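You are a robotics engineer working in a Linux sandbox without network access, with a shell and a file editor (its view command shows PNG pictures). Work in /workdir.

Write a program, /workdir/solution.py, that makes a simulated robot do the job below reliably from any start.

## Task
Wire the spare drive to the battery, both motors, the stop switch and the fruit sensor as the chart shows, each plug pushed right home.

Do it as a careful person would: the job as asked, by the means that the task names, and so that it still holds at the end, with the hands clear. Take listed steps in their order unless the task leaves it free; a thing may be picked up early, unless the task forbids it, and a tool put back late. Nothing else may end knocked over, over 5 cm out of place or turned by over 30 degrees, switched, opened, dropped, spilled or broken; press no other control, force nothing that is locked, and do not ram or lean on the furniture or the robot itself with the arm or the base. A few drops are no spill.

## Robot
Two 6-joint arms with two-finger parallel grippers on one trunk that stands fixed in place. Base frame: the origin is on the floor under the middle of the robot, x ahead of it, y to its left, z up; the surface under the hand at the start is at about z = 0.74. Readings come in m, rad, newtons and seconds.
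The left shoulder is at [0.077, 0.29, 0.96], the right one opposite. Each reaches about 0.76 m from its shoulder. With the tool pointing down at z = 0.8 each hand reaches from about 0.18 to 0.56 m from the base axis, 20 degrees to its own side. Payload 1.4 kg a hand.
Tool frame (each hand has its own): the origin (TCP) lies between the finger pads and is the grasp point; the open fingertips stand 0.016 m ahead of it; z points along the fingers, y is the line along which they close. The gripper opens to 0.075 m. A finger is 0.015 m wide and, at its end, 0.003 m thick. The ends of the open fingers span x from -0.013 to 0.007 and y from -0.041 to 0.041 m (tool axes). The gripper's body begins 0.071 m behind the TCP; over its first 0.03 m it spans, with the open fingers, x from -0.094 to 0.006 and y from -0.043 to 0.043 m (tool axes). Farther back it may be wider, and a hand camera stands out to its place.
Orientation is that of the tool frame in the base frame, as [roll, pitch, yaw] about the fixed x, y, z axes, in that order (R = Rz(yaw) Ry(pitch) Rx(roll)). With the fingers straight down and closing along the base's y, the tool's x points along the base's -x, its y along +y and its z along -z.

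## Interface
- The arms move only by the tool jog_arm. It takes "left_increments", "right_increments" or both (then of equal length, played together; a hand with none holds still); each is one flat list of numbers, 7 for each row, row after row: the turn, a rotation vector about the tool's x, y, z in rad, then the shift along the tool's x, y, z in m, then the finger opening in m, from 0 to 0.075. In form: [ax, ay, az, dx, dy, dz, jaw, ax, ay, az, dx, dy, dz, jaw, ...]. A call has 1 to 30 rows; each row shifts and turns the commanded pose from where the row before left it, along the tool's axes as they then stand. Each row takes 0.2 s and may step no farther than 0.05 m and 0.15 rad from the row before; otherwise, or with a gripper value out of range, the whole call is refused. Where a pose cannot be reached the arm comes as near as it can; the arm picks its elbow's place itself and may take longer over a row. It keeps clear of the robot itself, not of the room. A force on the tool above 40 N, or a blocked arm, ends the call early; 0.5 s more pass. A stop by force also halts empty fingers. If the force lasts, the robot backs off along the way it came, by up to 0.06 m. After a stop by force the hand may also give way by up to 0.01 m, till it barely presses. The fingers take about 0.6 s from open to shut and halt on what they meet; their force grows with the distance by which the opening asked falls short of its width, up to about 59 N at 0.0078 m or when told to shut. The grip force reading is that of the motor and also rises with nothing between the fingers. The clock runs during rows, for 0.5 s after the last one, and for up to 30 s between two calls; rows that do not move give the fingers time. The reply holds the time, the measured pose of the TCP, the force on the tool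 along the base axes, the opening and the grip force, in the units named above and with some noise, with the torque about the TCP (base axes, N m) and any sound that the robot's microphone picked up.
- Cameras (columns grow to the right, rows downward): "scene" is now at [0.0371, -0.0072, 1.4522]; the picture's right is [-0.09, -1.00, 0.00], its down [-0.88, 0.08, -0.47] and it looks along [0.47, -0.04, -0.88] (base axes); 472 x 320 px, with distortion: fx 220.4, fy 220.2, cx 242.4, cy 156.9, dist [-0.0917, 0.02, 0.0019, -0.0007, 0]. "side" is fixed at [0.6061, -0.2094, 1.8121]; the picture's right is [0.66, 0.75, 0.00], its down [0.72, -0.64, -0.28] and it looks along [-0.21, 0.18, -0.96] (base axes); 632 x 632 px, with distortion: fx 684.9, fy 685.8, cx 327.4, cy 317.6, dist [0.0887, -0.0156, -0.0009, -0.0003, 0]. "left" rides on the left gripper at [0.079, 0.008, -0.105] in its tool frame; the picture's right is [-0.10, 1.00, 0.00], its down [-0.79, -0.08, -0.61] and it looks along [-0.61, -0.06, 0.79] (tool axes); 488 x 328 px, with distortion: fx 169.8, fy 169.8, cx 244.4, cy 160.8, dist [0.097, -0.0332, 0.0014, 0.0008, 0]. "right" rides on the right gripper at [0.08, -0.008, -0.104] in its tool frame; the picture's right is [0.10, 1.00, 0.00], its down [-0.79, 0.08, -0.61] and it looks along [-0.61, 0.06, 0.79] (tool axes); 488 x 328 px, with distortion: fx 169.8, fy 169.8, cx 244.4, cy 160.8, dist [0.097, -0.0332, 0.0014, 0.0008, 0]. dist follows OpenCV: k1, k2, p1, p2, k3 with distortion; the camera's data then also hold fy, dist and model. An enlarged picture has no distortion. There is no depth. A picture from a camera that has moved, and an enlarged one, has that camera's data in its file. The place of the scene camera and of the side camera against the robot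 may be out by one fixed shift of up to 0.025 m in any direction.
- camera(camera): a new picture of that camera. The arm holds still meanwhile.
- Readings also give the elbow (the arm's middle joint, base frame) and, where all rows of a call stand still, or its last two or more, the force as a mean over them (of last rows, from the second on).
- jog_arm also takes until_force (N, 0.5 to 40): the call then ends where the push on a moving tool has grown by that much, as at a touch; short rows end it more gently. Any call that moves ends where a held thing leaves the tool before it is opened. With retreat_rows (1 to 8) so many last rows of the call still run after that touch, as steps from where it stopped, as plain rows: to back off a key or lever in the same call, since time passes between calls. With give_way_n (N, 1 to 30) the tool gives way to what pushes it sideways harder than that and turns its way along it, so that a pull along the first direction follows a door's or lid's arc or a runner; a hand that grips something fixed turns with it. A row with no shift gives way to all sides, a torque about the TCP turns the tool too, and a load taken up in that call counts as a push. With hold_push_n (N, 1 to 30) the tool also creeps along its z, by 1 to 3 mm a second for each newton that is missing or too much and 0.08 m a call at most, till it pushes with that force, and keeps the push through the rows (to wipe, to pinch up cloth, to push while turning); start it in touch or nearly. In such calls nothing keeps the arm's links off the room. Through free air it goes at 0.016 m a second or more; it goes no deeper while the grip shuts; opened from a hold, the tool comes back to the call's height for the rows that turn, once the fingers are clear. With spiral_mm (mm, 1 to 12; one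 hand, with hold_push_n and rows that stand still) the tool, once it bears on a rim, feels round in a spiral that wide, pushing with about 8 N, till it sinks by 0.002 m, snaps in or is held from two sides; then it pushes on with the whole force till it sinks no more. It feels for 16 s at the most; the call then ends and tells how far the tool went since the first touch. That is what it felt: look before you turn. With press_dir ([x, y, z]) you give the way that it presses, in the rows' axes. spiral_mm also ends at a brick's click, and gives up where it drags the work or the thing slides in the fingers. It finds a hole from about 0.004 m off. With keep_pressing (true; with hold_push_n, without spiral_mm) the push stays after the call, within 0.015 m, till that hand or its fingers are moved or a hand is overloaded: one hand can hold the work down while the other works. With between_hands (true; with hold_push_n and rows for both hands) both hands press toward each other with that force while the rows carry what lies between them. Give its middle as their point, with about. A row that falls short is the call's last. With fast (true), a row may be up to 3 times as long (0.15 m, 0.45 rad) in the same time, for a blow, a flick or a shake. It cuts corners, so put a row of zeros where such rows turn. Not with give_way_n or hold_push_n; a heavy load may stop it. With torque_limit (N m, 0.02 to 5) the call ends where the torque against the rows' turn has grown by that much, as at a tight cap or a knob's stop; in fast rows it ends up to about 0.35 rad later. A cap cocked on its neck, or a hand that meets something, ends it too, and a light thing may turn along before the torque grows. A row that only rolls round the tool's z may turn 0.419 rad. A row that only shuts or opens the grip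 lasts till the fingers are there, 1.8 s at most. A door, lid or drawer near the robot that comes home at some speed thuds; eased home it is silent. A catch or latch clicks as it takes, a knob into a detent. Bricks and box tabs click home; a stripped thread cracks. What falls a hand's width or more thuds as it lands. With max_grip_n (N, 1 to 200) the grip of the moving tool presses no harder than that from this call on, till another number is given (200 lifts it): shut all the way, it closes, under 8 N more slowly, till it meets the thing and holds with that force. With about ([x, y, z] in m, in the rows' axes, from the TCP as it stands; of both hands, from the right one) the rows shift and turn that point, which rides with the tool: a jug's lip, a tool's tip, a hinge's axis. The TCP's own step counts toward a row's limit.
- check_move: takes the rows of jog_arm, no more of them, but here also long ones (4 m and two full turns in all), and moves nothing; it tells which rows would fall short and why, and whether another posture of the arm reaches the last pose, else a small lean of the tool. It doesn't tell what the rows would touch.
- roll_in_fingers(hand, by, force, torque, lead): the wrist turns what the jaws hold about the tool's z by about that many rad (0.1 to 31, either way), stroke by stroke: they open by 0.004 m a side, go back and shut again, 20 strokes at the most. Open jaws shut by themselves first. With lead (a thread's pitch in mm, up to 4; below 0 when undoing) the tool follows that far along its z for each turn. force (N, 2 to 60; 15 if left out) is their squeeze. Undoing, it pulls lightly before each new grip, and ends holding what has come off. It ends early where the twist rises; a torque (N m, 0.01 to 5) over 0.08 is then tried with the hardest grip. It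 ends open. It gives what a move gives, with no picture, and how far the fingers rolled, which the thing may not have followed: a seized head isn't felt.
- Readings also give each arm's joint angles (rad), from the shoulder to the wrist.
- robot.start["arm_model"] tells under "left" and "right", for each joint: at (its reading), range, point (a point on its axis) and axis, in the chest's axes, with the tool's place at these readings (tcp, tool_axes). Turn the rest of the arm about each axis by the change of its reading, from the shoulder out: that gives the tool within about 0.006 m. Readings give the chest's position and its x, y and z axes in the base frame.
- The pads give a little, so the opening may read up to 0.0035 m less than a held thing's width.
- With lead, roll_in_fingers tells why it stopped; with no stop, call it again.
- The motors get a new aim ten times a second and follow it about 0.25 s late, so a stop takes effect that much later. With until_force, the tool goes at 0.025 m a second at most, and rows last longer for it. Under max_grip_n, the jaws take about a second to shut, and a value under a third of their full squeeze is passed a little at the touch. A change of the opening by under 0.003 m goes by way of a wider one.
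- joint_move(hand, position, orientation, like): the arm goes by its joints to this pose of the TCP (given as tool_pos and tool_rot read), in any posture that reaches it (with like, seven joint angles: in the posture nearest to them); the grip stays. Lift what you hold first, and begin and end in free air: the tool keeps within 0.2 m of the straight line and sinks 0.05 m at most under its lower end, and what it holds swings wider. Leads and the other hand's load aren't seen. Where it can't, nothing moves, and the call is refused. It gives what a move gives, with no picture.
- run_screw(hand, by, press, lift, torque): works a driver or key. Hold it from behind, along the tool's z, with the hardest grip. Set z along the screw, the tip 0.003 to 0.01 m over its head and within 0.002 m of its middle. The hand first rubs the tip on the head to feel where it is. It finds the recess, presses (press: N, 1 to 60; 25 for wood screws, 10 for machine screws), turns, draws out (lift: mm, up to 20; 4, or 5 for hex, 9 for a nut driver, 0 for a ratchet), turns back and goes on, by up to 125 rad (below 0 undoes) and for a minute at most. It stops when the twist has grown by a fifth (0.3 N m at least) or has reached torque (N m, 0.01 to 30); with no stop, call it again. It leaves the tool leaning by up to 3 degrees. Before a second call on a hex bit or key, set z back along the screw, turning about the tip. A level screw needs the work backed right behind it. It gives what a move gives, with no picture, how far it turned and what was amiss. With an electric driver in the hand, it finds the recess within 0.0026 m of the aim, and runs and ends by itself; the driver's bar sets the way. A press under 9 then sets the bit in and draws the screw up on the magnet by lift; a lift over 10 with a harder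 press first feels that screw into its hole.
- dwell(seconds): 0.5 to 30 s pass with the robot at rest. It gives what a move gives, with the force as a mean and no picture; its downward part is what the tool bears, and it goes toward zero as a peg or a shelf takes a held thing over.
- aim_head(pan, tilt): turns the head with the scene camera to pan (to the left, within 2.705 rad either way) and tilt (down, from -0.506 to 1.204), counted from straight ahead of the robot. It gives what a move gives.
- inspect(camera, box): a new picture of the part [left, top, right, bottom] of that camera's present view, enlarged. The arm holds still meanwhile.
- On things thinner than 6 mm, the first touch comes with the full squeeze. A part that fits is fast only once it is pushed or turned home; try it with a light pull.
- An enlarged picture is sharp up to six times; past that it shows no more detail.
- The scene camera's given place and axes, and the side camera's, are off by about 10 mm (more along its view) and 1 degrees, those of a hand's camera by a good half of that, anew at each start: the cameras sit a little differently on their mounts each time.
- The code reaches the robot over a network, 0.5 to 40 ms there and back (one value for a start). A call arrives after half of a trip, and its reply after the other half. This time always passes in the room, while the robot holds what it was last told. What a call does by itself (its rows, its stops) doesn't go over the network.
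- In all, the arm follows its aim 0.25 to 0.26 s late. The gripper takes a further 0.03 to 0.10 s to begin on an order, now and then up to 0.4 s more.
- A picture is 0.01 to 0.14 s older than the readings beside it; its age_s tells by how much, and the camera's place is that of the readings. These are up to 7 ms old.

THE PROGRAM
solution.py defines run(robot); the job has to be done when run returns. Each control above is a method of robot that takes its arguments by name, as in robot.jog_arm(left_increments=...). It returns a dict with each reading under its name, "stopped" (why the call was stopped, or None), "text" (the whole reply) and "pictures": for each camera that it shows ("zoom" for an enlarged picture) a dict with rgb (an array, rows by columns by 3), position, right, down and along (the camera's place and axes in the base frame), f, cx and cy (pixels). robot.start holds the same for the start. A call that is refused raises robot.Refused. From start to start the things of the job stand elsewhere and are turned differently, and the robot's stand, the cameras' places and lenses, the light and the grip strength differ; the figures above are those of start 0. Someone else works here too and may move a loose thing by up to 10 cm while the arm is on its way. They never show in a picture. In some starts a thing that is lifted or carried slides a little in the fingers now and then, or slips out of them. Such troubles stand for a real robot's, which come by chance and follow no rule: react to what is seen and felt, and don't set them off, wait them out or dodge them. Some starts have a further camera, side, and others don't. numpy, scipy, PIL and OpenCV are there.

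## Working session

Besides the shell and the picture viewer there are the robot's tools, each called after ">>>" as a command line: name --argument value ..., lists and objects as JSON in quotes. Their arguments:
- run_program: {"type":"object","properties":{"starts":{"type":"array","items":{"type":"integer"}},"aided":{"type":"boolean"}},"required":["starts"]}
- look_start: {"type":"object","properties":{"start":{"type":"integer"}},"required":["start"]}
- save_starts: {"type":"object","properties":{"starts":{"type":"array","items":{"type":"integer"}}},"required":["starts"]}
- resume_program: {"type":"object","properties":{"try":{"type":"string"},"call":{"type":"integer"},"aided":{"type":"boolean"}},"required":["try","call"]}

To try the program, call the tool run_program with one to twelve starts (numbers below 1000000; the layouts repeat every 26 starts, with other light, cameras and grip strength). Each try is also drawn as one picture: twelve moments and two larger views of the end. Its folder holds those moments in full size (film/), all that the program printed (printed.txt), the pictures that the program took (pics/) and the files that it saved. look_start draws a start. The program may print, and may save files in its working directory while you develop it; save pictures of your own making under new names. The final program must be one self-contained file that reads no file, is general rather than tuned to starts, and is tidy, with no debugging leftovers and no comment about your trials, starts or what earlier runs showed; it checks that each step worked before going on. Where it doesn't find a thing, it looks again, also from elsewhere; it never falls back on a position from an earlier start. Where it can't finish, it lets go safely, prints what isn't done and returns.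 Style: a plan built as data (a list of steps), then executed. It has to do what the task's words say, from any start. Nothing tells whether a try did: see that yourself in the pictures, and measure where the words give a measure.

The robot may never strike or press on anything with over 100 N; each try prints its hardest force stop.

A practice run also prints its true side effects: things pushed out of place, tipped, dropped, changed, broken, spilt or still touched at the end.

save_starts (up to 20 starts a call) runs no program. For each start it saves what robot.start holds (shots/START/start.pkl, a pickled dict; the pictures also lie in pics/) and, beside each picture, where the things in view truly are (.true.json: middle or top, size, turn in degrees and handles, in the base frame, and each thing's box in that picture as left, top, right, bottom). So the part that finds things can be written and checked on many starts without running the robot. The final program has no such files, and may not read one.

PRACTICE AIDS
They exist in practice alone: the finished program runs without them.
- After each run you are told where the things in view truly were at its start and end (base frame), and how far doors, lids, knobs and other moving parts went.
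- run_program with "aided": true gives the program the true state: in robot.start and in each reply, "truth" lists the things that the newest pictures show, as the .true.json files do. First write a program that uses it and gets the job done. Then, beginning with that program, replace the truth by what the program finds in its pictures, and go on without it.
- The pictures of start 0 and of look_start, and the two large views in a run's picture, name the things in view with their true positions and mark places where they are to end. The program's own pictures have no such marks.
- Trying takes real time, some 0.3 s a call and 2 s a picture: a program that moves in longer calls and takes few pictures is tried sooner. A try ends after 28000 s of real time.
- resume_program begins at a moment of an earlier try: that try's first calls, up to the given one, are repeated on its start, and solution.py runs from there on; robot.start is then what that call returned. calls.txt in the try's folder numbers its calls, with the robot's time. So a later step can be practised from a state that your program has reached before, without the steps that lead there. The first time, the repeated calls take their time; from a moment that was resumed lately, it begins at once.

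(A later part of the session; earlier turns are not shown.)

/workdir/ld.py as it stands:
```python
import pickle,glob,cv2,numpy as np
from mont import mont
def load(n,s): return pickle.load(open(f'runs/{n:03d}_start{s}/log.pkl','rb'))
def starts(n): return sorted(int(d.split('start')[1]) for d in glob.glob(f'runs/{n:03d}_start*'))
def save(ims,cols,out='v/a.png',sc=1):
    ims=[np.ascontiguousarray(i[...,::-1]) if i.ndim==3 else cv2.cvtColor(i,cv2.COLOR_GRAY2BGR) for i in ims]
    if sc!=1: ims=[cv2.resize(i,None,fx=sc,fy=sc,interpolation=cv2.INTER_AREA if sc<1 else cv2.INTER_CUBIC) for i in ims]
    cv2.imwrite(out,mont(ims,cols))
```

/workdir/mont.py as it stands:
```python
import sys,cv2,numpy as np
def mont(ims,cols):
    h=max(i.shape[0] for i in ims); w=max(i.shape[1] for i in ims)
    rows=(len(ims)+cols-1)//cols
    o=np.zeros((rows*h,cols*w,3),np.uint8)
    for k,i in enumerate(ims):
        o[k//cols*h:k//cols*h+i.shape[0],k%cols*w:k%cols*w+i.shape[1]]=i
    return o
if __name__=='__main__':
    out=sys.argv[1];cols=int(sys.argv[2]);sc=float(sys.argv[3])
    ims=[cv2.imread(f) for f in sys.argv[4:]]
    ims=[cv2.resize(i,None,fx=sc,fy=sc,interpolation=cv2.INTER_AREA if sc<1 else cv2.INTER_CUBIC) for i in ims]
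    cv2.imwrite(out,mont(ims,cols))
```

```bash
cd /workdir && cat src/f_survey.py src/g_plan.py
```

```text
# ---------------------------------------------------------------- the table from above

HEAD_AIMS = [(0.0, 1.05), (0.15, 1.1), (-0.15, 1.0)]
MAP_X = np.arange(TABLE_FRONT, 0.08, 0.001)
MAP_Y = np.arange(-TABLE_HALF_WIDTH, TABLE_HALF_WIDTH, 0.001)
STRIPS = np.array_split(MAP_Y, 4)
ALONG_PLUG = np.arange(-0.03, 0.0251, 0.002)
HOME_WITHIN = 0.002

# A loose plug; `covered` lists the places along it where another lead lies over it.
Plug = namedtuple("Plug", "colour pose covered")
# The loose plugs, the gap before each plug in a socket, and for each lead a map of where it lies.
Survey = namedtuple("Survey", "loose gaps leads")


def seated(socket, short=0.0):
    """The pose of a plug in this socket that is `short` of home."""
    return shift(*SOCKETS[socket].place) @ shift(-PLUG_HALF[0] - short)


def sight_gap(view, camera, colours, socket):
    """How far the plug in this socket is from home, or None if there is none in it."""
    guess = inv(camera) @ seated(socket, 0.002)
    doubt = np.array([0.25, 0.01, 0.01, 0.003, 0.0002, 0.0001])
    found = find_plug(view, colours, COLOUR_AT[socket], guess, doubt)
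    if found is None:
        return None
    x, y, z = (inv(seated(socket)) @ camera @ found)[:3, 3]
    return -x if np.hypot(y, z) < 0.003 else None


def flatten(view, camera, maps, strip, height):
    """The colour maps of a strip of the table from straight above, for things at this height."""
    spots = np.stack(np.broadcast_arrays(MAP_X[:, None], strip[None], height), axis=-1)
    pixels = view.pixels(apply(inv(camera), spots))
    shown = view.shows(pixels) & (abs(strip) < TABLE_HALF_WIDTH)
    return {name: sample(image, pixels) * shown for name, image in maps.items()}


def spot_plugs(view, camera, maps, strip):
    """The plugs on this strip of the table, each with how surely it is one."""
    wider = np.arange(strip[0] - 0.02, strip[-1] + 0.02, 0.001)
    flat = flatten(view, camera, maps, wider, PLUG_HALF[2])
    headings = [turn(z=angle) for angle in np.linspace(0, 2 * np.pi, 36, endpoint=False)]
    doubt = np.array([0.2, 0.1, 0.15, 0.004, 0.002, 0.0015])
    boot = np.outer(np.arange(-0.024, -0.015, 0.002), [1, 0, 0])
    top = np.interp(ALONG_PLUG, [-0.025, -0.017, -0.015, 0.015, 0.017], [3, 6, 9, 9, 3]) * 1e-3
    ridge = np.column_stack([ALONG_PLUG, 0 * top, top])

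    def at(image, plugs, points):
        return sample(image, view.pixels(np.array([apply(plug, points) for plug in plugs])))

    found = []
    for colour in LEAD_COLOURS:
        others = other_leads(maps, colour)
        cover = cv2.GaussianBlur(flat[colour], (0, 0), 6)
        peaks = (cover > 0.4) & (cover == cv2.dilate(cover, np.ones((15, 15))))
        for row, column in sorted(zip(*np.nonzero(peaks)), key=lambda peak: -cover[peak])[:5]:
            spot = inv(camera) @ shift(MAP_X[row], wider[column], PLUG_HALF[2])
            trials = [spot @ heading @ shift(along)
                      for heading in headings for along in (-0.006, 0, 0.006)]
            fits = (at(maps["black"] + others / 2, trials, boot).mean(axis=1)
                    + 2 * at(maps[colour] + others / 2, trials,
                             corners(0, [0.011, 0.004, 0.004])).mean(axis=1))
            plug, score = search_plug(view, maps, colour, trials[np.argmax(fits)], doubt)
            if score > 0.35:
                covered = ALONG_PLUG[at(others, [plug], ridge)[0] > 0.7]
                found.append((score, Plug(colour, camera @ plug, covered)))
    return found


def likeliest(found, gaps):
    """The surest of these finds, so that no lead has more than two plugs."""
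    loose = []
    for _, plug in sorted(found, key=lambda entry: -entry[0]):
        same = [other.pose[:3, 3] for other in loose if other.colour == plug.colour]
        count = len(same) + sum(COLOUR_AT[socket] == plug.colour for socket in gaps)
        if count < 2 and all(norm(place - plug.pose[:3, 3]) > 0.015 for place in same):
            loose.append(plug)
    return loose


class Overview:
    """The head's camera, placed in the bench frame by the row of units."""

    def __init__(self, robot):
        self.camera = Camera(robot, "scene")
        for pan, tilt in HEAD_AIMS:
            robot.aim_head(pan=pan, tilt=tilt)
            whole = self.camera.look()
            guess = shift(-0.53, 0, -TABLE_Z) @ whole.told_pose
            self.place = match_colours(whole, guess, np.array([5, 5, 20, 40, 70, 10]) * 1e-3)
            views = [self.look(corners((0, y, 0.04), [0, 0.16, 0.04])) for y in (0.26, 0, -0.28)]
            self.place, sockets = locate_camera(views, self.place, guess, spread(0.03, 1), SOCKETS,
                                                WIDE_SEARCH)
            if len(sockets) >= 7:
                self.bench = shift(*(whole.told_pose @ inv(self.place))[:2, 3], TABLE_Z)
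                self.colours = Colours(whole, self.place)
                return
        raise Setback("the row of units is not in sight")

    def look(self, points):
        return self.camera.look(apply(inv(self.place), points))

    def gap_at(self, socket, view):
        """The gap before the plug in this socket; looks closer unless it is plainly home."""
        short = sight_gap(view, self.place, self.colours, socket)
        if short is None or short > HOME_WITHIN / 2:
            view = self.look(apply(seated(socket), corners(0, 0.03)))
            short = sight_gap(view, self.place, self.colours, socket)
        return short

    def survey(self, filled):
        """Looks at the sockets that should be `filled`, and at everything on the table."""
        views = [self.look(corners((MAP_X.mean(), strip.mean(), 0.01), [0.175, 0.18, 0.01]))
                 for strip in STRIPS]
        ends = [strip[-1] for strip in STRIPS]
        gaps = {socket: self.gap_at(socket, views[np.searchsorted(ends, SOCKETS[socket].place[1])])
                for socket in sorted(filled)}
        gaps = {socket: short for socket, short in gaps.items() if short is not None}
        found, flats = [], []
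        for view, strip in zip(views, STRIPS):
            mask_standing(view, self.place, gaps)
            maps = self.colours.maps(view.rgb)
            flats.append(flatten(view, self.place, maps, strip, 0.003))
            found += spot_plugs(view, self.place, maps, strip)
        leads = {colour: np.hstack([flat[colour] for flat in flats]) for colour in LEAD_COLOURS}
        return Survey(likeliest(found, gaps), gaps, leads)


def mask_standing(view, camera, gaps):
    """Hides the units and the plugs in their sockets."""
    boxes = [corners((low + high) / 2, (high - low) / 2) for low, high in zip(BOX_LOW, BOX_HIGH)]
    for points in boxes + [apply(seated(*entry), corners(0, PLUG_HALF)) for entry in gaps.items()]:
        view.mask_out(apply(inv(camera), points), 0.001)

# ---------------------------------------------------------------- choosing grasps and places

PUSH_LEAN = np.radians(40)  # a plug gripped with this lean can be pushed into any socket
GRIP_AHEAD, GRIP_BELOW = 0.009, 0.0135  # where a gripped plug's middle is from the tool's
HOVER = 0.07

# A finger in sections from its tip up: z, x of its front edge, thickness.
FINGER_SECTIONS = np.array([(16, -6, 3), (1, -19, 5), (-20, -35, 11), (-34, -51, 17),
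                            (-44, -70, 22), (-52, -94, 29), (-71, -94, 30)]) * 1e-3
FINGER_SKIN = np.array([
    (x, y, z) for z in np.arange(0.016, -0.072, -0.006)
    for front, thickness in [[np.interp(-z, -FINGER_SECTIONS[:, 0], FINGER_SECTIONS[:, k])
                              for k in (1, 2)]]
    for x in np.linspace(front, 0.007, 2 + int(-front / 0.012)) for y in (0, thickness)])
BODY_SKIN = np.array(
    list(product(np.linspace(-0.094, 0.006, 7), (-0.045, 0, 0.045), (-0.071, -0.086, -0.101)))
    + list(product((0.02, 0.04, 0.062, 0.08, 0.098), (-0.022, 0, 0.022), (-0.088, -0.105, -0.122))))

# A way to grip: the tool in the frame of the plug, the opening, and whether it serves to insert.
Grasp = namedtuple("Grasp", "cost tool opening span inserts")
Move = namedtuple("Move", "hand plug grasp socket spot")


def list_grasps():
    """From the plain grasp to those that are skewed, tipped sideways or off the plug's middle."""
    grasps = []
    for skew, roll, lean, along in product((0, -15, 15, -30, 30, -45, 45), (0, -12, 12, -24, 24),
                                           (40, 25, 10), (0, 0.012, -0.02, -0.034)):
        cost = abs(skew) / 20 + abs(roll) / 10 + (40 - lean) / 15 + 100 * abs(along)
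        skew, roll, lean = np.radians([skew, roll, lean])
        opening = max(0.028, 0.022 / np.cos(skew) + 0.018 * abs(np.tan(skew)))
        opening = min(opening, 0.025) if roll and not skew else opening
        tool = turn(z=skew) @ turn(x=roll) @ hand_pose((-GRIP_AHEAD * np.sin(lean) / np.sin(PUSH_LEAN), 0, 0), 0, lean)
        tips = apply(tool, np.concatenate(on_fingers(FINGER_SKIN, opening)))
        lowest = 0.0045 if roll == 0 and along > -0.03 else 0.001
        tool = shift(along, 0, lowest - PLUG_HALF[2] - tips[:, 2].min()) @ tool
        span = (along - 0.009 - 0.008 * np.tan(lean), along + 0.008)
        grasps.append(Grasp(cost, tool, opening, span, along == 0 and lean == PUSH_LEAN))
    return sorted(grasps, key=lambda grasp: grasp.cost)


GRASPS = list_grasps()


def level(plug):
    """The plug's pose less its roll, which the closing fingers take out."""
    x, y, z = plug[:3, 0]
    return shift(*plug[:3, 3]) @ turn(z=np.arctan2(y, x)) @ turn(y=-np.arcsin(z))


def grasp_pose(plug, grasp):
    """The tool's pose for this grasp, with the fingertips kept off the table."""
    tool = level(plug) @ grasp.tool
    tips = apply(tool, np.concatenate(on_fingers(FINGER_SKIN[:4], grasp.opening)))
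    return shift(z=max(0, 0.001 - tips[:, 2].min())) @ tool


def raised(tool, height):
    """The tool drawn up between its fingers, so that they pass nothing beside them."""
    across = tool[:3, 1]
    return shift(*height * unit_length([0, 0, 1] - across[2] * across)) @ tool


def clearance(tool, opening, plugs):
    """How near the gripper comes to the units and to the plugs at these poses."""
    points = apply(tool, np.concatenate(on_fingers(FINGER_SKIN, opening) + [BODY_SKIN]))
    outside = [np.maximum(BOX_LOW[:, None] - points, points - BOX_HIGH[:, None])]
    outside += [abs(apply(inv(plug), points)[None] + [0.003, 0, 0]) - PLUG_HALF - [0.007, 0, 0]
                for plug in plugs]
    return norm(np.maximum(np.concatenate(outside), 0), axis=-1).min()


def obstacles(survey, but=None):
    return ([plug.pose for plug in survey.loose if plug is not but]
            + [seated(*entry) for entry in survey.gaps.items()])


def choose_grasp(hand, plug, plugs, to_insert=False):
    """The plainest grasp of this plug that the hand reaches without touching anything else."""
    plugs = [other for other in plugs if norm(other[:3, 3] - plug.pose[:3, 3]) < 0.22]
    if not hand.comes_near(plug.pose[:3, 3]):
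        return None
    for grasp in GRASPS:
        covered = (grasp.span[0] < plug.covered) & (plug.covered < grasp.span[1])
        if covered.any() or (to_insert and not grasp.inserts):
            continue
        tool = grasp_pose(plug.pose, grasp)
        if (all(clearance(raised(tool, height), grasp.opening, plugs) > 0.0025
                for height in (0, 0.015, 0.03, 0.05, HOVER))
                and hand.reaches(tool) and hand.reaches(raised(tool, 0.03))):
            return grasp
    return None


def serves(hand, socket):
    return all(hand.reaches(seated(socket, short) @ GRASPS[0].tool) for short in (-0.015, 0.04))


def choose_spot(hand, plug, grasp, takers, survey):
    """A bare place to which the hand can bring this plug, and from which a taker can insert it."""
    others = sum(image for colour, image in survey.leads.items() if colour != plug.colour)
    room = cv2.distanceTransform((others < 0.5).astype(np.uint8), cv2.DIST_L2, 3) * 0.001
    ends = [other.pose[:3, 3] for other in survey.loose
            if other.colour == plug.colour and other is not plug]
    anchors = [seated(name, 0.025)[:3, 3] for name in survey.gaps if COLOUR_AT[name] == plug.colour]
    x, y, heading = np.reshape(np.meshgrid(np.arange(-0.2, -0.075, 0.01), np.arange(-0.45, 0.45, 0.02),
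                                           np.radians(np.arange(-90, 91, 15))), (3, -1))
    places = np.column_stack([x, y, 0 * x + PLUG_HALF[2]])
    ways = np.column_stack([np.cos(heading), np.sin(heading), 0 * x])
    free = np.min([room[np.searchsorted(MAP_X, x + along * ways[:, 0]),
                        np.searchsorted(MAP_Y, y + along * ways[:, 1])]
                   for along in (-0.025, -0.01, 0.005, 0.018)], axis=0)
    costs = 4 * norm(places - plug.pose[:3, 3], axis=1) + 60 * np.maximum(0.022 - free, 0)
    costs += 20 * np.maximum(TABLE_FRONT + 0.11 - (x - 0.03 * ways[:, 0]), 0)
    for end in ends + anchors:
        costs -= 0.4 * (unit_length(places - end) * ways).sum(axis=1)
    for anchor in anchors:
        costs[norm(places - 0.06 * ways - anchor, axis=1) > CABLE_LENGTH - 0.08] = np.inf
    costs[norm(places - plug.pose[:3, 3], axis=1) < 0.04] = np.inf
    plugs = obstacles(survey, but=plug)
    for index in np.argsort(costs)[:np.isfinite(costs).sum()]:
        spot = shift(*places[index]) @ turn(z=heading[index])
        plain, given = spot @ GRASPS[0].tool, spot @ squared(grasp)
        if (any(taker.comes_near(places[index]) for taker in takers) and hand.comes_near(places[index])
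                and clearance(plain, 0.04, plugs) > 0.008 and clearance(given, 0.03, plugs) > 0.005
                and hand.reaches(given) and any(all(taker.reaches(spot @ turn(z=skew) @ GRASPS[0].tool)
                        for skew in (-0.15, 0.15)) for taker in takers)):
            return spot
    return None


def squared(grasp):
    """The tool in the plug's frame once the closing fingers have turned the plug square."""
    square = Rotation.align_vectors([[0, 1, 0]], [grasp.tool[:3, 1]])[0].as_matrix()
    along = shift(np.mean(grasp.span))
    tool = along @ pose(square) @ inv(along) @ grasp.tool
    return shift(y=-tool[1, 3]) @ tool


def choose_relay(hands, plugs, takers, survey):
    """The cheapest way to bring one of these plugs to where a taker can pick it up."""
    moves = []
    for hand, plug in product(hands, plugs):
        grasp = choose_grasp(hand, plug, obstacles(survey, but=plug))
        for able in [takers, hands] if grasp else []:
            spot = choose_spot(hand, plug, grasp, able, survey)
            if spot is not None:
                cost = grasp.cost + 8 * norm(spot[:3, 3] - plug.pose[:3, 3]) + 10 * (able is hands)
                moves.append((cost, Move(hand, plug, grasp, None, spot)))
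                break
    return min(moves, key=lambda entry: entry[0], default=(0, None))[1]


def choose_move(hands, colour, sockets, survey):
    """The next thing to do for this lead: insert a plug, or first bring one to a better place."""
    plugs = [plug for plug in survey.loose if plug.colour == colour]
    pairs = [(hand, socket) for hand, socket in product(hands, sockets) if serves(hand, socket)]
    moves = []
    for hand, plug in product({hand for hand, _ in pairs}, plugs):
        grasp = choose_grasp(hand, plug, obstacles(survey, but=plug), to_insert=True)
        for socket in [socket for able, socket in pairs if able is hand and grasp]:
            place = SOCKETS[socket].place
            drag = sum(max(0, norm(other.pose[:3, 3] - place) - CABLE_LENGTH + 0.05)
                       for other in plugs if other is not plug)
            cost = grasp.cost + 10 * drag + 2 * norm(plug.pose[:3, 3] - place)
            moves.append((cost, Move(hand, plug, grasp, socket, None)))
    if not moves:
        return choose_relay(hands, plugs, [hand for hand, _ in pairs], survey)
    move = min(moves, key=lambda entry: entry[0])[1]
    for plug in survey.loose:
        plugs = obstacles(survey, but=plug) + [seated(move.socket), seated(move.socket, 0.03)]
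        near = plug is not move.plug and norm(plug.pose[:3, 3] - SOCKETS[move.socket].place) < 0.08
        if near and not any(choose_grasp(hand, plug, plugs, to_insert=True) for hand in hands):
            clearing = choose_relay(hands, [plug], hands, survey)
            if clearing:
                return clearing
    return move._replace(spot=choose_spot(move.hand, move.plug, move.grasp, hands, survey))
```

```bash
cd /workdir && cat src/h_work.py devrun.py dev.py sv.py
```

```text
# ---------------------------------------------------------------- handling plugs

CARRY_HEIGHT = 0.075
PIN = shift(PIN_TIP)
PIN_LENGTH = PIN_TIP - PLUG_HALF[0]
HOME_WITHIN = 0.0015
SEATING_FORCES = (14, 18, 23)


class Worker:
    """What one hand does with one plug. `held` is the plug's pose in the tool's frame."""

    def __init__(self, hand, colour, free_sockets):
        self.hand, self.colour, self.free_sockets = hand, colour, free_sockets
        self.held = None

    def take(self, plug, grasp):
        """Comes down on the plug, looking at it anew on the way, and grips it."""
        hand = self.hand
        hand.jaw = grasp.opening
        hover = raised(grasp_pose(plug, grasp), HOVER)
        hand.move(shift(z=max(0, TRAVEL_HEIGHT - hover[2, 3])) @ hover, hover)
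        doubt = np.array([0.2, 0.1, 0.12, 0.007, 0.007, 0.003])
        for height in (0.03, 0.016, 0):
            plug = hand.sight_plug(self.colour, plug, doubt)
            if plug is None:
                raise Setback(f"the {self.colour} plug is not where it was seen")
            doubt = np.array([0.1, 0.05, 0.05, 0.003, 0.002, 0.002])
            goal = raised(grasp_pose(plug, grasp), height)
            hand.move(goal)
            hand.settle(goal, 0.004 if height > 0.02 else 0.0012)
        hand.grip(0)
        self.held = inv(squared(grasp))
        least = 0.013 if grasp.inserts else 0.001
        if not least < hand.read("grip_width") < 0.0175:
            raise Setback(f"the fingers did not shut on the {self.colour} plug alone")

    def check_hold(self, doubt=spread(0.05, 0.003)):
        """Sees how the plug sits in the fingers now."""
        hand = self.hand
        for scale in (1, 3) if hand.read("grip_width") > 0.012 else ():
            plug = hand.sight_plug(self.colour, hand.tool @ self.held, scale * doubt)
            if plug is not None:
                self.held = inv(hand.tool) @ plug
                return
        raise Setback(f"the {self.colour} plug is not properly in the fingers")

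    def carry(self, goal):
        """Lifts the plug with slack in its cable and brings it over the table to this pose."""
        hand = self.hand
        loosened = raised(hand.tool, 0.02)
        x, y, _ = apply(loosened @ self.held, [-0.025, 0, 0])
        lifted = shift(min(x, CLEAR_OF_ROW), y, CARRY_HEIGHT)
        lifted = lifted @ pose(level(loosened @ self.held)[:3, :3])
        hand.move(loosened, lifted @ inv(self.held), goal @ inv(self.held))

    def lay_down(self, spot):
        hand = self.hand
        self.carry(shift(z=CARRY_HEIGHT - spot[2, 3]) @ spot)
        goal = shift(z=0.002) @ spot @ inv(self.held)
        hand.move(goal)
        hand.settle(goal, 0.003)
        self.let_go()

    def let_go(self):
        hand = self.hand
        hand.relax()
        hand.grip(0.028)
        self.held = None
        hand.move(raised(hand.tool, 0.03))

    def sight_pin(self, socket):
        """The pose of the pin's tip in the frame of the socket's mouth, by sight."""
        hand = self.hand
        self.check_hold()
        camera, _ = hand.sight_row(self.free_sockets, spread(0.02, 0.005), NEAR_SEARCH)
        return shift(*-SOCKETS[socket].place) @ camera @ inv(hand.mount) @ self.held @ PIN

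    def aim(self, pin, depth):
        """The tool's pose that brings the pin from where it is seen to this depth in the socket."""
        tip = self.held @ PIN
        return self.hand.tool @ tip @ inv(pin) @ shift(depth) @ inv(tip)

    def push(self, pin, depth, force, **options):
        hand, tip = self.hand, self.held @ PIN
        angles = hand.solve(self.aim(pin, depth), hand.angles)[0]
        hand.press(angles, tip[:3, 3], force * tip[:3, 0], **options)

    def enter(self, socket):
        """Brings the pin into the socket's mouth, looking and correcting step by step."""
        hand = self.hand
        for _ in range(4):
            pin = self.sight_pin(socket)
            for _ in range(4):
                goal = self.aim(pin, -0.005)
                hand.move(goal)
                hand.settle(goal, 0.0012)
                pin = self.sight_pin(socket)
                if norm(pin[1:3, 3]) < 0.0012:
                    break
            for force in (0, 3, 6, 8, 8):
                self.push(pin, max(pin[0, 3], 0) + 0.003, force)
                pin = self.sight_pin(socket)
                aside = norm(pin[1:3, 3])
                if force and pin[0, 3] > 0.003 and aside < 0.001:
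                    return pin
                if aside > 0.004:
                    break
            hand.play([hand.angles], rest=1, pace=2)
            hand.move(hand.tool @ self.held @ shift(-0.012) @ inv(self.held))
        raise Setback(f"the {self.colour} plug does not enter the {socket}")

    def seat(self, socket, pin):
        """Pushes the plug home, harder each time until it goes no deeper."""
        way = [float(part) for part in self.held[:3, 0]]
        for force in SEATING_FORCES:
            self.push(pin, PIN_LENGTH, 11, hold_push_n=force, press_dir=way, keep_pressing=True, rest=8)
            pin = self.sight_pin(socket)
            self.hand.relax()
            if pin[0, 3] > PIN_LENGTH - 0.001:
                break

    def insert(self, socket):
        hand = self.hand
        self.carry(shift(CLEAR_OF_ROW, SOCKETS[socket].place[1], CARRY_HEIGHT))
        self.check_hold(np.array([0.05, 0.12, 0.05, 0.004, 0.002, 0.003]))
        home = seated(socket) @ inv(self.held)
        if clearance(home, 0.016, []) < 0.001 or not hand.reaches(home):
            raise Setback(f"the {self.colour} plug sits askew in the fingers")
        hand.move(seated(socket, 0.035) @ inv(self.held))
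        self.seat(socket, self.enter(socket))
        self.let_go()
        return self.check_seat(socket)

    def check_seat(self, socket):
        """How far the plug in this socket is from home, seen from above it; None if it fell."""
        hand = self.hand
        hand.move(shift(-0.03, 0, 0.07) @ seated(socket) @ GRASPS[0].tool, rest=3)
        others = self.free_sockets - {socket}
        camera, _ = hand.sight_row(others, spread(0.02, 0.005), NEAR_SEARCH)
        view = hand.camera.look(apply(inv(camera) @ seated(socket), corners(0, [0.03, 0.02, 0.015])))
        return sight_gap(view, camera, hand.colours, socket)


# ---------------------------------------------------------------- the job

class Job:
    def __init__(self, robot):
        self.robot = robot
        self.hands = [Hand(robot, "left"), Hand(robot, "right")]
        self.overview = None
        self.filled = set()

    def find_bench(self):
        for hand in self.hands:
            hand.move(hand_pose(PARKING * [1, hand.sign, 1], hand.sign * 0.35, 0))
        self.overview = Overview(self.robot)
        for hand in self.hands:
            hand.rough_bench = self.overview.bench

    def calibrate(self, index):
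        self.hands[index].calibrate()
        self.hands[index].park()

    def wire(self, colour, *sockets):
        for _ in range(12):
            survey = self.overview.survey(self.filled)
            self.filled = set(survey.gaps)
            free = [socket for socket in sockets if socket not in self.filled]
            if not free:
                return
            move = choose_move(self.hands, colour, free, survey)
            if move is None:
                break
            self.perform(move)
        print("not done", colour)

    def perform(self, move):
        worker = Worker(move.hand, move.plug.colour, set(SOCKETS) - self.filled)
        try:
            worker.take(move.plug.pose, move.grasp)
            if move.socket is None:
                worker.lay_down(move.spot)
            elif worker.insert(move.socket) is not None:
                self.filled.add(move.socket)
        except Setback as setback:
            print(setback)
            if worker.held is not None and move.hand.tool[2, 3] > 0.035 and move.spot is not None:
                move.hand.relax()
                worker.lay_down(move.spot)
            else:
                worker.let_go()
        move.hand.park()


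PLAN = [("find_bench",), ("calibrate", 0), ("calibrate", 1)] + [("wire", *line) for line in CHART]


def run(robot):
    job = Job(robot)
    for name, *arguments in PLAN:
        getattr(job, name)(*arguments)

# ======== dev logging
import pickle,time,traceback,builtins
np.set_printoptions(precision=4, suppress=True, linewidth=170)
LOG=[];TXT=[];T0=time.process_time();CUR={}
def say(*a): TXT.append(' '.join(str(x) for x in a))
def print(*a): say('PRINT',*a);CUR.setdefault('p',[]).append(' '.join(str(x) for x in a)[:70])
def six(P): g=gap(np.eye(4),P);return np.r_[np.degrees(g[:3]),g[3:]*1e3].round(1)
def pk(v): return dict(jpg=cv2.imencode('.jpg',v.rgb.astype(np.uint8)[...,::-1],[1,97,cv2.IMWRITE_JPEG_SAMPLING_FACTOR,cv2.IMWRITE_JPEG_SAMPLING_FACTOR_444])[1],f=v.f,centre=v.centre,blind=cv2.imencode('.png',v.blind)[1])
def wrap(owner,name,after=None,before=None):
    f=owner[name] if isinstance(owner,dict) else getattr(owner,name)
    def g(*a,**k):
        if before: before(*a,**k)
        r=f(*a,**k)
        if after: after(r,*a,**k)
        return r
    if isinstance(owner,dict): owner[name]=g
    else: setattr(owner,name,g)
GL=globals()
def _sp(r,*a): CUR['score']=r[1]
def _fp(r,*a): CUR['share']=r[1];CUR['fit']=r[0]
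wrap(GL,'search_plug',_sp);wrap(GL,'fit_plug',_fp)
def _find(r,view,colours,colour,guess,doubt):
    LOG.append(dict(k='plug',n=len(TXT),colour=colour,guess=guess,doubt=doubt,found=r,fit=CUR.get('fit'),score=CUR['score'],share=CUR.get('share'),tint=colours.tint,**pk(view)))
    if r is None or CUR['score']<.75 or CUR['share']<.7: say('    weak find',len(LOG)-1,colour,'%.2f %.2f'%(CUR['score'],CUR.get('share',0)),r is not None)
wrap(GL,'find_plug',_find)
def _loc(r,views,camera,prior,doubt,names,reaches):
    CUR['ns']=len(r[1])
    if CUR.get('rows'): LOG.append(dict(k='row',n=len(TXT),views=[pk(v) for v in views],guess=prior,doubt=doubt,names=set(names),found=r[0],sockets=r[1]))
wrap(GL,'locate_camera',_loc)
def _cal(r,h):
    say('cal',h.side,len(h.fixes),np.degrees(h.errors[:9]).round(1),(h.errors[9:12]*1e3).round(1),h.errors[12:]);CUR['rows']=h.side=='right'
wrap(Hand,'calibrate',_cal)
def _take(h,reply):
    CUR['t']=reply.get('time_s',0)
    for l in reply.get('text','').split('\n'):
        if any(w in l for w in('sound','heard','click','thud','stopped')): say('   TEXT',l)
wrap(Arm,'take_in',before=_take)
def _sur(r,ov,filled):
    say('survey t=%.0f cpu=%.0f'%(CUR['t'],time.process_time()-T0),{k:round(v*1e3,1) for k,v in r.gaps.items()},'LOST' if len(r.gaps)<len(filled) else '',len(r.loose),'MISSING' if len(r.loose)+len(r.gaps)<10 else '')
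    LOG.append(dict(k='survey',n=len(TXT),loose=[tuple(p) for p in r.loose],gaps=r.gaps,place=ov.place,tint=ov.colours.tint,views=CUR.pop('tiles'),leads={k:cv2.imencode('.png',(v*255).astype(np.uint8))[1] for k,v in r.leads.items()}))
wrap(Overview,'survey',_sur)
wrap(Overview,'find_plugs',before=lambda ov,view,maps,strip:CUR.setdefault('tiles',[]).append(pk(view)))
def _perf(job,m):
    LOG.append(dict(k='hands',bench=job.hands[0].rough_bench,errors=[h.errors for h in job.hands]))
    say('MOVE call',CUR.get('calls'),m.hand.side,m.plug.colour,six(m.plug.pose),'cov',(m.plug.covered*1e3).round().astype(int),'grasp %.1f'%m.grasp.cost,'->',m.socket,None if m.spot is None else six(m.spot)[2:5]);CUR['moves']=CUR.get('moves',0)+1
wrap(Job,'perform',before=_perf)
wrap(Hand,'sight_plug',lambda r,h,c,g,d:CUR.get('taking') and r is not None and say('   plug',six(r),'tool z %.1f'%(h.tool[2,3]*1e3)))
wrap(Worker,'take',lambda r,w,*a:(CUR.update(taking=0),say('   gripped',w.hand.read('grip_width'),w.hand.read('grip_force'),six(w.hand.tool)[3:])),lambda *a:CUR.update(taking=1))
wrap(Worker,'sight_pin',lambda r,w,s:say('   pin',six(r),'F',w.hand.read('ft_force'),'held',six(w.held@GRASPS[0].tool),CUR['ns']))
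wrap(Worker,'push',before=lambda w,pin,d,f,**k:say('   push',f,k.get('hold_push_n','')))
wrap(Worker,'let_go',before=lambda w:CUR.update(taking=0))
wrap(Arm,'relax',lambda r,h:say('   relaxed',h.read('ft_force')))
wrap(Worker,'check_seat',lambda r,w,s:(say('   SEAT',s,r if r is None else round(r*1e3,1)),CUR.setdefault('seats',[]).append(r if r is None else round(float(r)*1e3,1))))
_run=run
class Counted:
    def __init__(s,r): s.r=r
    def __getattr__(s,n):
        f=getattr(s.r,n)
        if not callable(f) or n=='Refused': return f
        def g(**k): CUR['calls']=CUR.get('calls',0)+1;return f(**k)
        return g
def run(robot):
    try: _run(Counted(robot))
    except Exception: say(traceback.format_exc());builtins.print(traceback.format_exc()[-600:])
    LOG.append(dict(k='start',start={k:v for k,v in robot.start.items() if k!='pictures'}))
    pickle.dump(LOG,open('log.pkl','wb'));open('log.txt','w').write('\n'.join('%d %s'%x for x in enumerate(TXT)))
    builtins.print('moves',CUR.get('moves'),'cpu %.0f'%(time.process_time()-T0),CUR.get('seats'),CUR.get('p'))
import glob,pickle,time
exec(''.join(open(f).read() for f in sorted(glob.glob('/workdir/src/[a-h]_*.py'))))
from ld import *
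np.set_printoptions(precision=4, suppress=True, linewidth=170)
def mkview(p):
    p=dict(p)
    if 'dist' in p:
        K=np.array([[p['f'],0,p['cx']],[0,p['fy'],p['cy']],[0,0,1]]);K2=K.copy();K2[1,1]=K[0,0]
        v0=cv2.undistort(np.full(p['rgb'].shape[:2],255,np.uint8),K,np.array(p['dist']),None,K2)
        p['rgb']=cv2.undistort(p['rgb'],K,np.array(p['dist']),None,K2)
        v=View(p);v.blind[cv2.erode(v0,np.ones((9,9)))<255]=1;return v
    return View(p)
def toolpose(st,side): return pose(Rotation.from_euler('xyz',st[side+'_tool_rot']).as_matrix(),st[side+'_tool_pos'])
def maskfingers(v,jaw,mount):
    parts=[[(x,s*(jaw/2+y),z) for x,y,z in [(.007,0,.016),(-.005,0,.016),(.007,.003,.016),(.008,.008,-.01),(.008,0,-.07),(-.07,0,-.06),(.008,.032,-.065),(-.07,.032,-.065)]] for s in(1,-1)]
    parts.append([(x,y,z) for x in(-.09,.008) for y in(-.07,.07) for z in(-.06,-.12)])
    for p in parts: v.mask_out(apply(inv(mount),p),0.02)
def drawrow(v,T):
    im=v.rgb.astype(np.uint8).copy();im[v.blind>0]//=2
    for p in v.pixels(apply(inv(T),sight_outlines(v,T,.002).points)): cv2.circle(im,tuple(int(round(a)) for a in p),0,(255,0,255),-1)
    for s in SOCKETS.values():
        p=v.pixels(apply(inv(T),s.place));cv2.circle(im,tuple(int(round(a)) for a in p),1,(0,255,0),-1)
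    return im
def rdeg(A,B): return np.degrees(Rotation.from_matrix(A[:3,:3]@B[:3,:3].T).as_rotvec()).round(1)
def ev(e):
    v=View.__new__(View);v.rgb=cv2.imdecode(e['jpg'],1)[...,::-1].astype(np.float32);v.f=e['f'];v.centre=e['centre'];v.blind=cv2.imdecode(e['blind'],0);return v
def drawplug(v,P,im=None,col=(255,0,255),k=2):
    if im is None: im=cv2.resize(v.rgb.astype(np.uint8),None,fx=k,fy=k,interpolation=cv2.INTER_CUBIC)
    for part in plug_outlines(inv(P)[:3,3]):
        for p in v.pixels(apply(P,part[0])): cv2.circle(im,tuple(int(round((a+.5)*k-.5)) for a in p),1,col,-1)
    return im
def crop(im,v,P,k=2,r=150):
    c=(v.pixels(P[:3,3])*k).astype(int);im=np.pad(im,((r,r),(r,r),(0,0)));c=np.clip(c,0,np.array(im.shape[1::-1])-2*r)
    return im[c[1]:c[1]+2*r,c[0]:c[0]+2*r]
def six(P): g=gap(np.eye(4),P);return np.r_[np.degrees(g[:3]),g[3:]*1e3].round(1)
def topview(e,k=1.3):
    X=np.arange(0.06,-0.28,-0.001/k);Y=np.arange(0.6,-0.6,-0.001/k);im=np.zeros((len(X),len(Y),3),np.uint8)
    vs=[ev(v) for v in e['views']]
    for v,cols in zip(vs[::-1],np.array_split(np.arange(len(Y)),len(vs))):
        P=np.stack(np.broadcast_arrays(X[:,None],Y[cols][None],0.008),-1);im[:,cols]=sample(v.rgb,v.pixels(apply(inv(e['place']),P)))
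    px=lambda p:(int((0.6-p[1])*1000*k),int((0.06-p[0])*1000*k))
    for c,P,cov in e['loose']:
        q=apply(P,[(.015,.011,0),(.028,0,0),(.015,-.011,0),(-.015,-.011,0),(-.015,.011,0)]);cv2.polylines(im,[np.array([px(p) for p in q])],True,(255,0,255),1)
    cv2.putText(im,str(e['n']),(5,20),0,.7,(255,255,255),2)
    return im
def mkcolours(tint):
    class V:
        rgb=np.ones((4,4,3),np.float32)*np.array(tint*TABLE_RGB,np.float32)
        def pixels(s,p): return p[...,:2]*0+1
        def shows(s,p): return np.ones(p.shape[:-1],bool)
    return Colours(V(),np.eye(4))
def resurvey(e,C):
    found=[]
    for v,strip in zip(e['views'],STRIPS):
        v=ev(v);found+=spot_plugs(v,e['place'],C.maps(v.rgb),strip)
    return found
from dev import *
import sys
L=load(int(sys.argv[1]),int(sys.argv[2]));S=[e for e in L if e['k']=='survey']
ns=[int(a) for a in sys.argv[3:]]
S=[min(S,key=lambda e:abs(e['n']-n)) for n in ns] if ns else S
for e in S[-1:]: print(e['n'],[(c,six(P).round().tolist(),(cov*1e3).round().tolist()) for c,P,cov in e['loose']])
save([topview(e,1.3 if len(S)<5 else .65) for e in S],1 if len(S)<5 else 2)
```

```bash
cd /workdir && cat ld.py && ls runs && grep -v "  pin\|  push\|relaxed\|weak find\|   plug " runs/018_start0/log.txt | cut -c1-200 | head -70 && python sv.py 18 0
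```

```text
import pickle,glob,cv2,numpy as np
from mont import mont
def load(n,s): return pickle.load(open(f'runs/{n:03d}_start{s}/log.pkl','rb'))
def starts(n): return sorted(int(d.split('start')[1]) for d in glob.glob(f'runs/{n:03d}_start*'))
def save(ims,cols,out='v/a.png',sc=1):
    ims=[np.ascontiguousarray(i[...,::-1]) if i.ndim==3 else cv2.cvtColor(i,cv2.COLOR_GRAY2BGR) for i in ims]
    if sc!=1: ims=[cv2.resize(i,None,fx=sc,fy=sc,interpolation=cv2.INTER_AREA if sc<1 else cv2.INTER_CUBIC) for i in ims]
    cv2.imwrite(out,mont(ims,cols))
003_start0
004_start0
005_start0
005_start5
005_start7
006_start0
006_start12
006_start14
006_start17
006_start3
006_start5
007_start0
008_start0
009_start0
009_start12
009_start3
009_start5
010_start0
011_start0
012_start0
013_start0
014_start0
015_start0
016_start0
017_start0
018_start0
019_start0
019_start3
019_start7
020_start0
0 cal left 8 [-0.4 -0.3  1.2  0.6 -1.1 -1.6  0.5  0.5  0.1] [1.7 4.1 5.2] [ 0.0016  0.0064 -0.017  -0.0047]
1 cal right 7 [ 0.4 -1.1  1.7  3.7  0.1  2.  -0.1  0.5 -0.3] [-0.8  6.9  7.1] [ 0.0013 -0.0087 -0.0178 -0.0001]
2 survey t=81 cpu=12 {}  10 
3 MOVE call 83 left red [  -0.9   -3.5  -94.8 -213.  -107.8    8.5] cov [] grasp 0.0 -> POWER port [ -90. -150. -110.]
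8    gripped 0.0149 59.7 [-214.5 -102.9   26.6]
35    TEXT heard: snap
39    SEAT POWER port -1.1
41 survey t=179 cpu=18 {'POWER port': np.float64(0.2)}  9 
42 MOVE call 213 left red [  -1.2   -9.6   79.8 -192.4  414.8    7.5] cov [] grasp 0.0 -> battery [  90. -140.  410.]
46    gripped 0.015 59.1 [-196.6  405.1   22.4]
57    TEXT heard: snap
61    SEAT battery -1.3
63 survey t=229 cpu=21 {'POWER port': np.float64(0.3), 'battery': np.float64(-0.6)}  8 
65 survey t=229 cpu=23 {'POWER port': np.float64(0.3), 'battery': np.float64(-0.6)}  8 
66 MOVE call 282 right blue [   8.8  -13.   -94.9  -70.5 -434.     7.7] cov [-50] grasp 0.0 -> X port [ -90.  -90. -370.]
70    gripped 0.015 58.7 [ -73.7 -426.4   20.9]
101 PRINT the blue plug does not enter the X port
105 survey t=361 cpu=30 {'POWER port': np.float64(0.3), 'battery': np.float64(-0.6)}  8 
106 MOVE call 456 right blue [   7.6  -10.4  -75.5  -86.9 -367.8    7.6] cov [] grasp 0.0 -> X port [ -90.  -80. -450.]
110    gripped 0.015 59.1 [ -88.4 -360.4   22. ]
146 PRINT the blue plug does not enter the X port
150 survey t=506 cpu=38 {'POWER port': np.float64(0.3), 'battery': np.float64(-0.6)}  8 
151 MOVE call 652 right blue [   7.2   -9.9  -75.6  -80.6 -449.     7.4] cov [] grasp 0.0 -> X port [ -75.  -80. -350.]
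155    gripped 0.015 58.5 [ -84.5 -441.3   21.3]
182 PRINT the blue plug does not enter the X port
186 survey t=622 cpu=44 {'POWER port': np.float64(0.3), 'battery': np.float64(-0.6)}  8 
187 MOVE call 807 right blue [   9.3   -6.4  -35.1  -82.3 -351.5    7.6] cov [-50 -48 -46 -44 -42 -40 -38 -36] grasp 0.0 -> X port [ -75.  -80. -290.]
191 PRINT the fingers did not shut on the blue plug alone
194 survey t=647 cpu=47 {'POWER port': np.float64(0.3), 'battery': np.float64(-0.6)}  8 
195 MOVE call 830 right blue [  11.5   -7.9  -35.4  -82.3 -351.     7.7] cov [-50 -48 -46 -44 -42 -40] grasp 0.0 -> X port [ -75.  -80. -290.]
199 PRINT the fingers did not shut on the blue plug alone
202 survey t=669 cpu=49 {'POWER port': np.float64(0.3), 'battery': np.float64(-0.6)}  8 
203 MOVE call 851 right blue [   9.8   -8.4  -34.5  -82.5 -350.5    7.6] cov [-50 -48 -46 -44 -42] grasp 0.0 -> X port [ -75.  -80. -290.]
207 PRINT the fingers did not shut on the blue plug alone
210 survey t=692 cpu=51 {'POWER port': np.float64(0.3), 'battery': np.float64(-0.6)}  8 
211 MOVE call 873 right blue [   7.7   -9.   -33.8  -82.6 -350.1    7.6] cov [-50 -48 -46 -44 -42 -40 -38] grasp 0.0 -> X port [ -75.  -80. -290.]
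215 PRINT the fingers did not shut on the blue plug alone
218 survey t=715 cpu=53 {'POWER port': np.float64(0.3), 'battery': np.float64(-0.6)}  8 
219 MOVE call 895 left blue [  10.8  -28.8 -141.   -20.8    7.3    8.9] cov [] grasp 7.1 -> None [  75. -140.   70.]
223    gripped 0.016 59.6 [-26.9  -3.3  29.3]
226 survey t=770 cpu=55 {'POWER port': np.float64(0.4), 'battery': np.float64(-0.6)}  8 
227 MOVE call 928 left blue [   0.7  -16.    32.7 -122.1   96.9    8.3] cov [] grasp 0.0 -> X port [  60. -120.  150.]
231    gripped 0.0147 59.3 [-135.6   90.1   40.5]
252    TEXT heard: snap
256    SEAT X port 0.1
257 survey t=858 cpu=61 {'POWER port': np.float64(-0.2), 'battery': np.float64(-0.6), 'X port': np.float64(0.8)}  7 
258 MOVE call 1050 left blue [  -9.1   -2.3  -16.8  -99.2 -220.5    7.6] cov [-50 -48 -46] grasp 0.0 -> X motor [ -90.  -80. -170.]
262    gripped 0.0147 59.2 [-104.1 -223.3   30.2]
278    TEXT heard: snap
283    SEAT X motor -0.1
286 survey t=934 cpu=66 {'POWER port': np.float64(-0.2), 'X motor': np.float64(0.9), 'battery': np.float64(-0.5), 'X port': np.float64(0.8)}  6 
288 survey t=934 cpu=67 {'POWER port': np.float64(-0.2), 'X motor': np.float64(0.9), 'battery': np.float64(-0.5), 'X port': np.float64(0.8)}  6 
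289 MOVE call 1158 left yellow [  -8.9   -6.   -98.5 -218.  -319.1    8.1] cov [] grasp 0.0 -> Y port [ -90. -150. -250.]
293    TEXT stopped in row 3 (left hand): the force on the tool passed its limit at 40 N (the readings are from after the stop); the commanded pose is now the measured one
294 PRINT stopped in row 3 (left hand): the force on the tool passed its limit at 40 N (the readings are from after the stop); the commanded pose is now the measured one
298 survey t=959 cpu=69 {'POWER port': np.float64(-0.2), 'X motor': np.float64(0.9), 'battery': np.float64(-0.5), 'X port': np.float64(0.8)}  6 
299 MOVE call 1177 left yellow [  -8.    -7.5 -100.3 -224.  -319.1    8.1] cov [] grasp 0.0 -> Y port [ -90. -150. -250.]
304    gripped 0.0147 58.8 [-223.4 -314.5   34.8]
321    TEXT heard: snap
325    SEAT Y port -1.4
328 survey t=1034 cpu=74 {'battery': np.float64(-0.5), 'Y port': np.float64(-0.4), 'X port': np.float64(0.8), 'X motor': np.float64(0.9), 'POWER port': np.float64(-0.2)}  5 
329 PRINT not done yellow
332 survey t=1034 cpu=76 {'POWER port': np.float64(-0.2), 'battery': np.float64(-0.5), 'X motor': np.float64(0.9), 'Y port': np.float64(-0.4), 'X port': np.float64(0.8)}  4 MISSING
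333 MOVE call 1283 right white [  -4.8   -3.5  -91.3 -123.7 -449.2    7.4] cov [] grasp 0.0 -> stop switch [ -90. -110. -410.]
339    gripped 0.0149 59.0 [-123.7 -436.    24.2]
359    TEXT heard: snap
364    SEAT stop switch -1.6
369 survey t=1096 cpu=79 {'battery': np.float64(-0.5), 'X motor': np.float64(0.9), 'Y port': np.float64(-0.4), 'POWER port': np.float64(-0.2), 'stop switch': np.float64(-0.6), 'X port': np.float64(0.8
370 MOVE call 1359 right white [  -1.3   -3.4   78.5 -114.    55.2    7.9] cov [] grasp 0.0 -> STOP port [  90. -100.  -50.]
374    gripped 0.015 58.9 [-116.6   50.7   23.9]
652 [('yellow', [5.0, 2.0, 18.0, -136.0, 38.0, 8.0], []), ('green', [-7.0, -2.0, 165.0, -24.0, 29.0, 8.0], [])]
```

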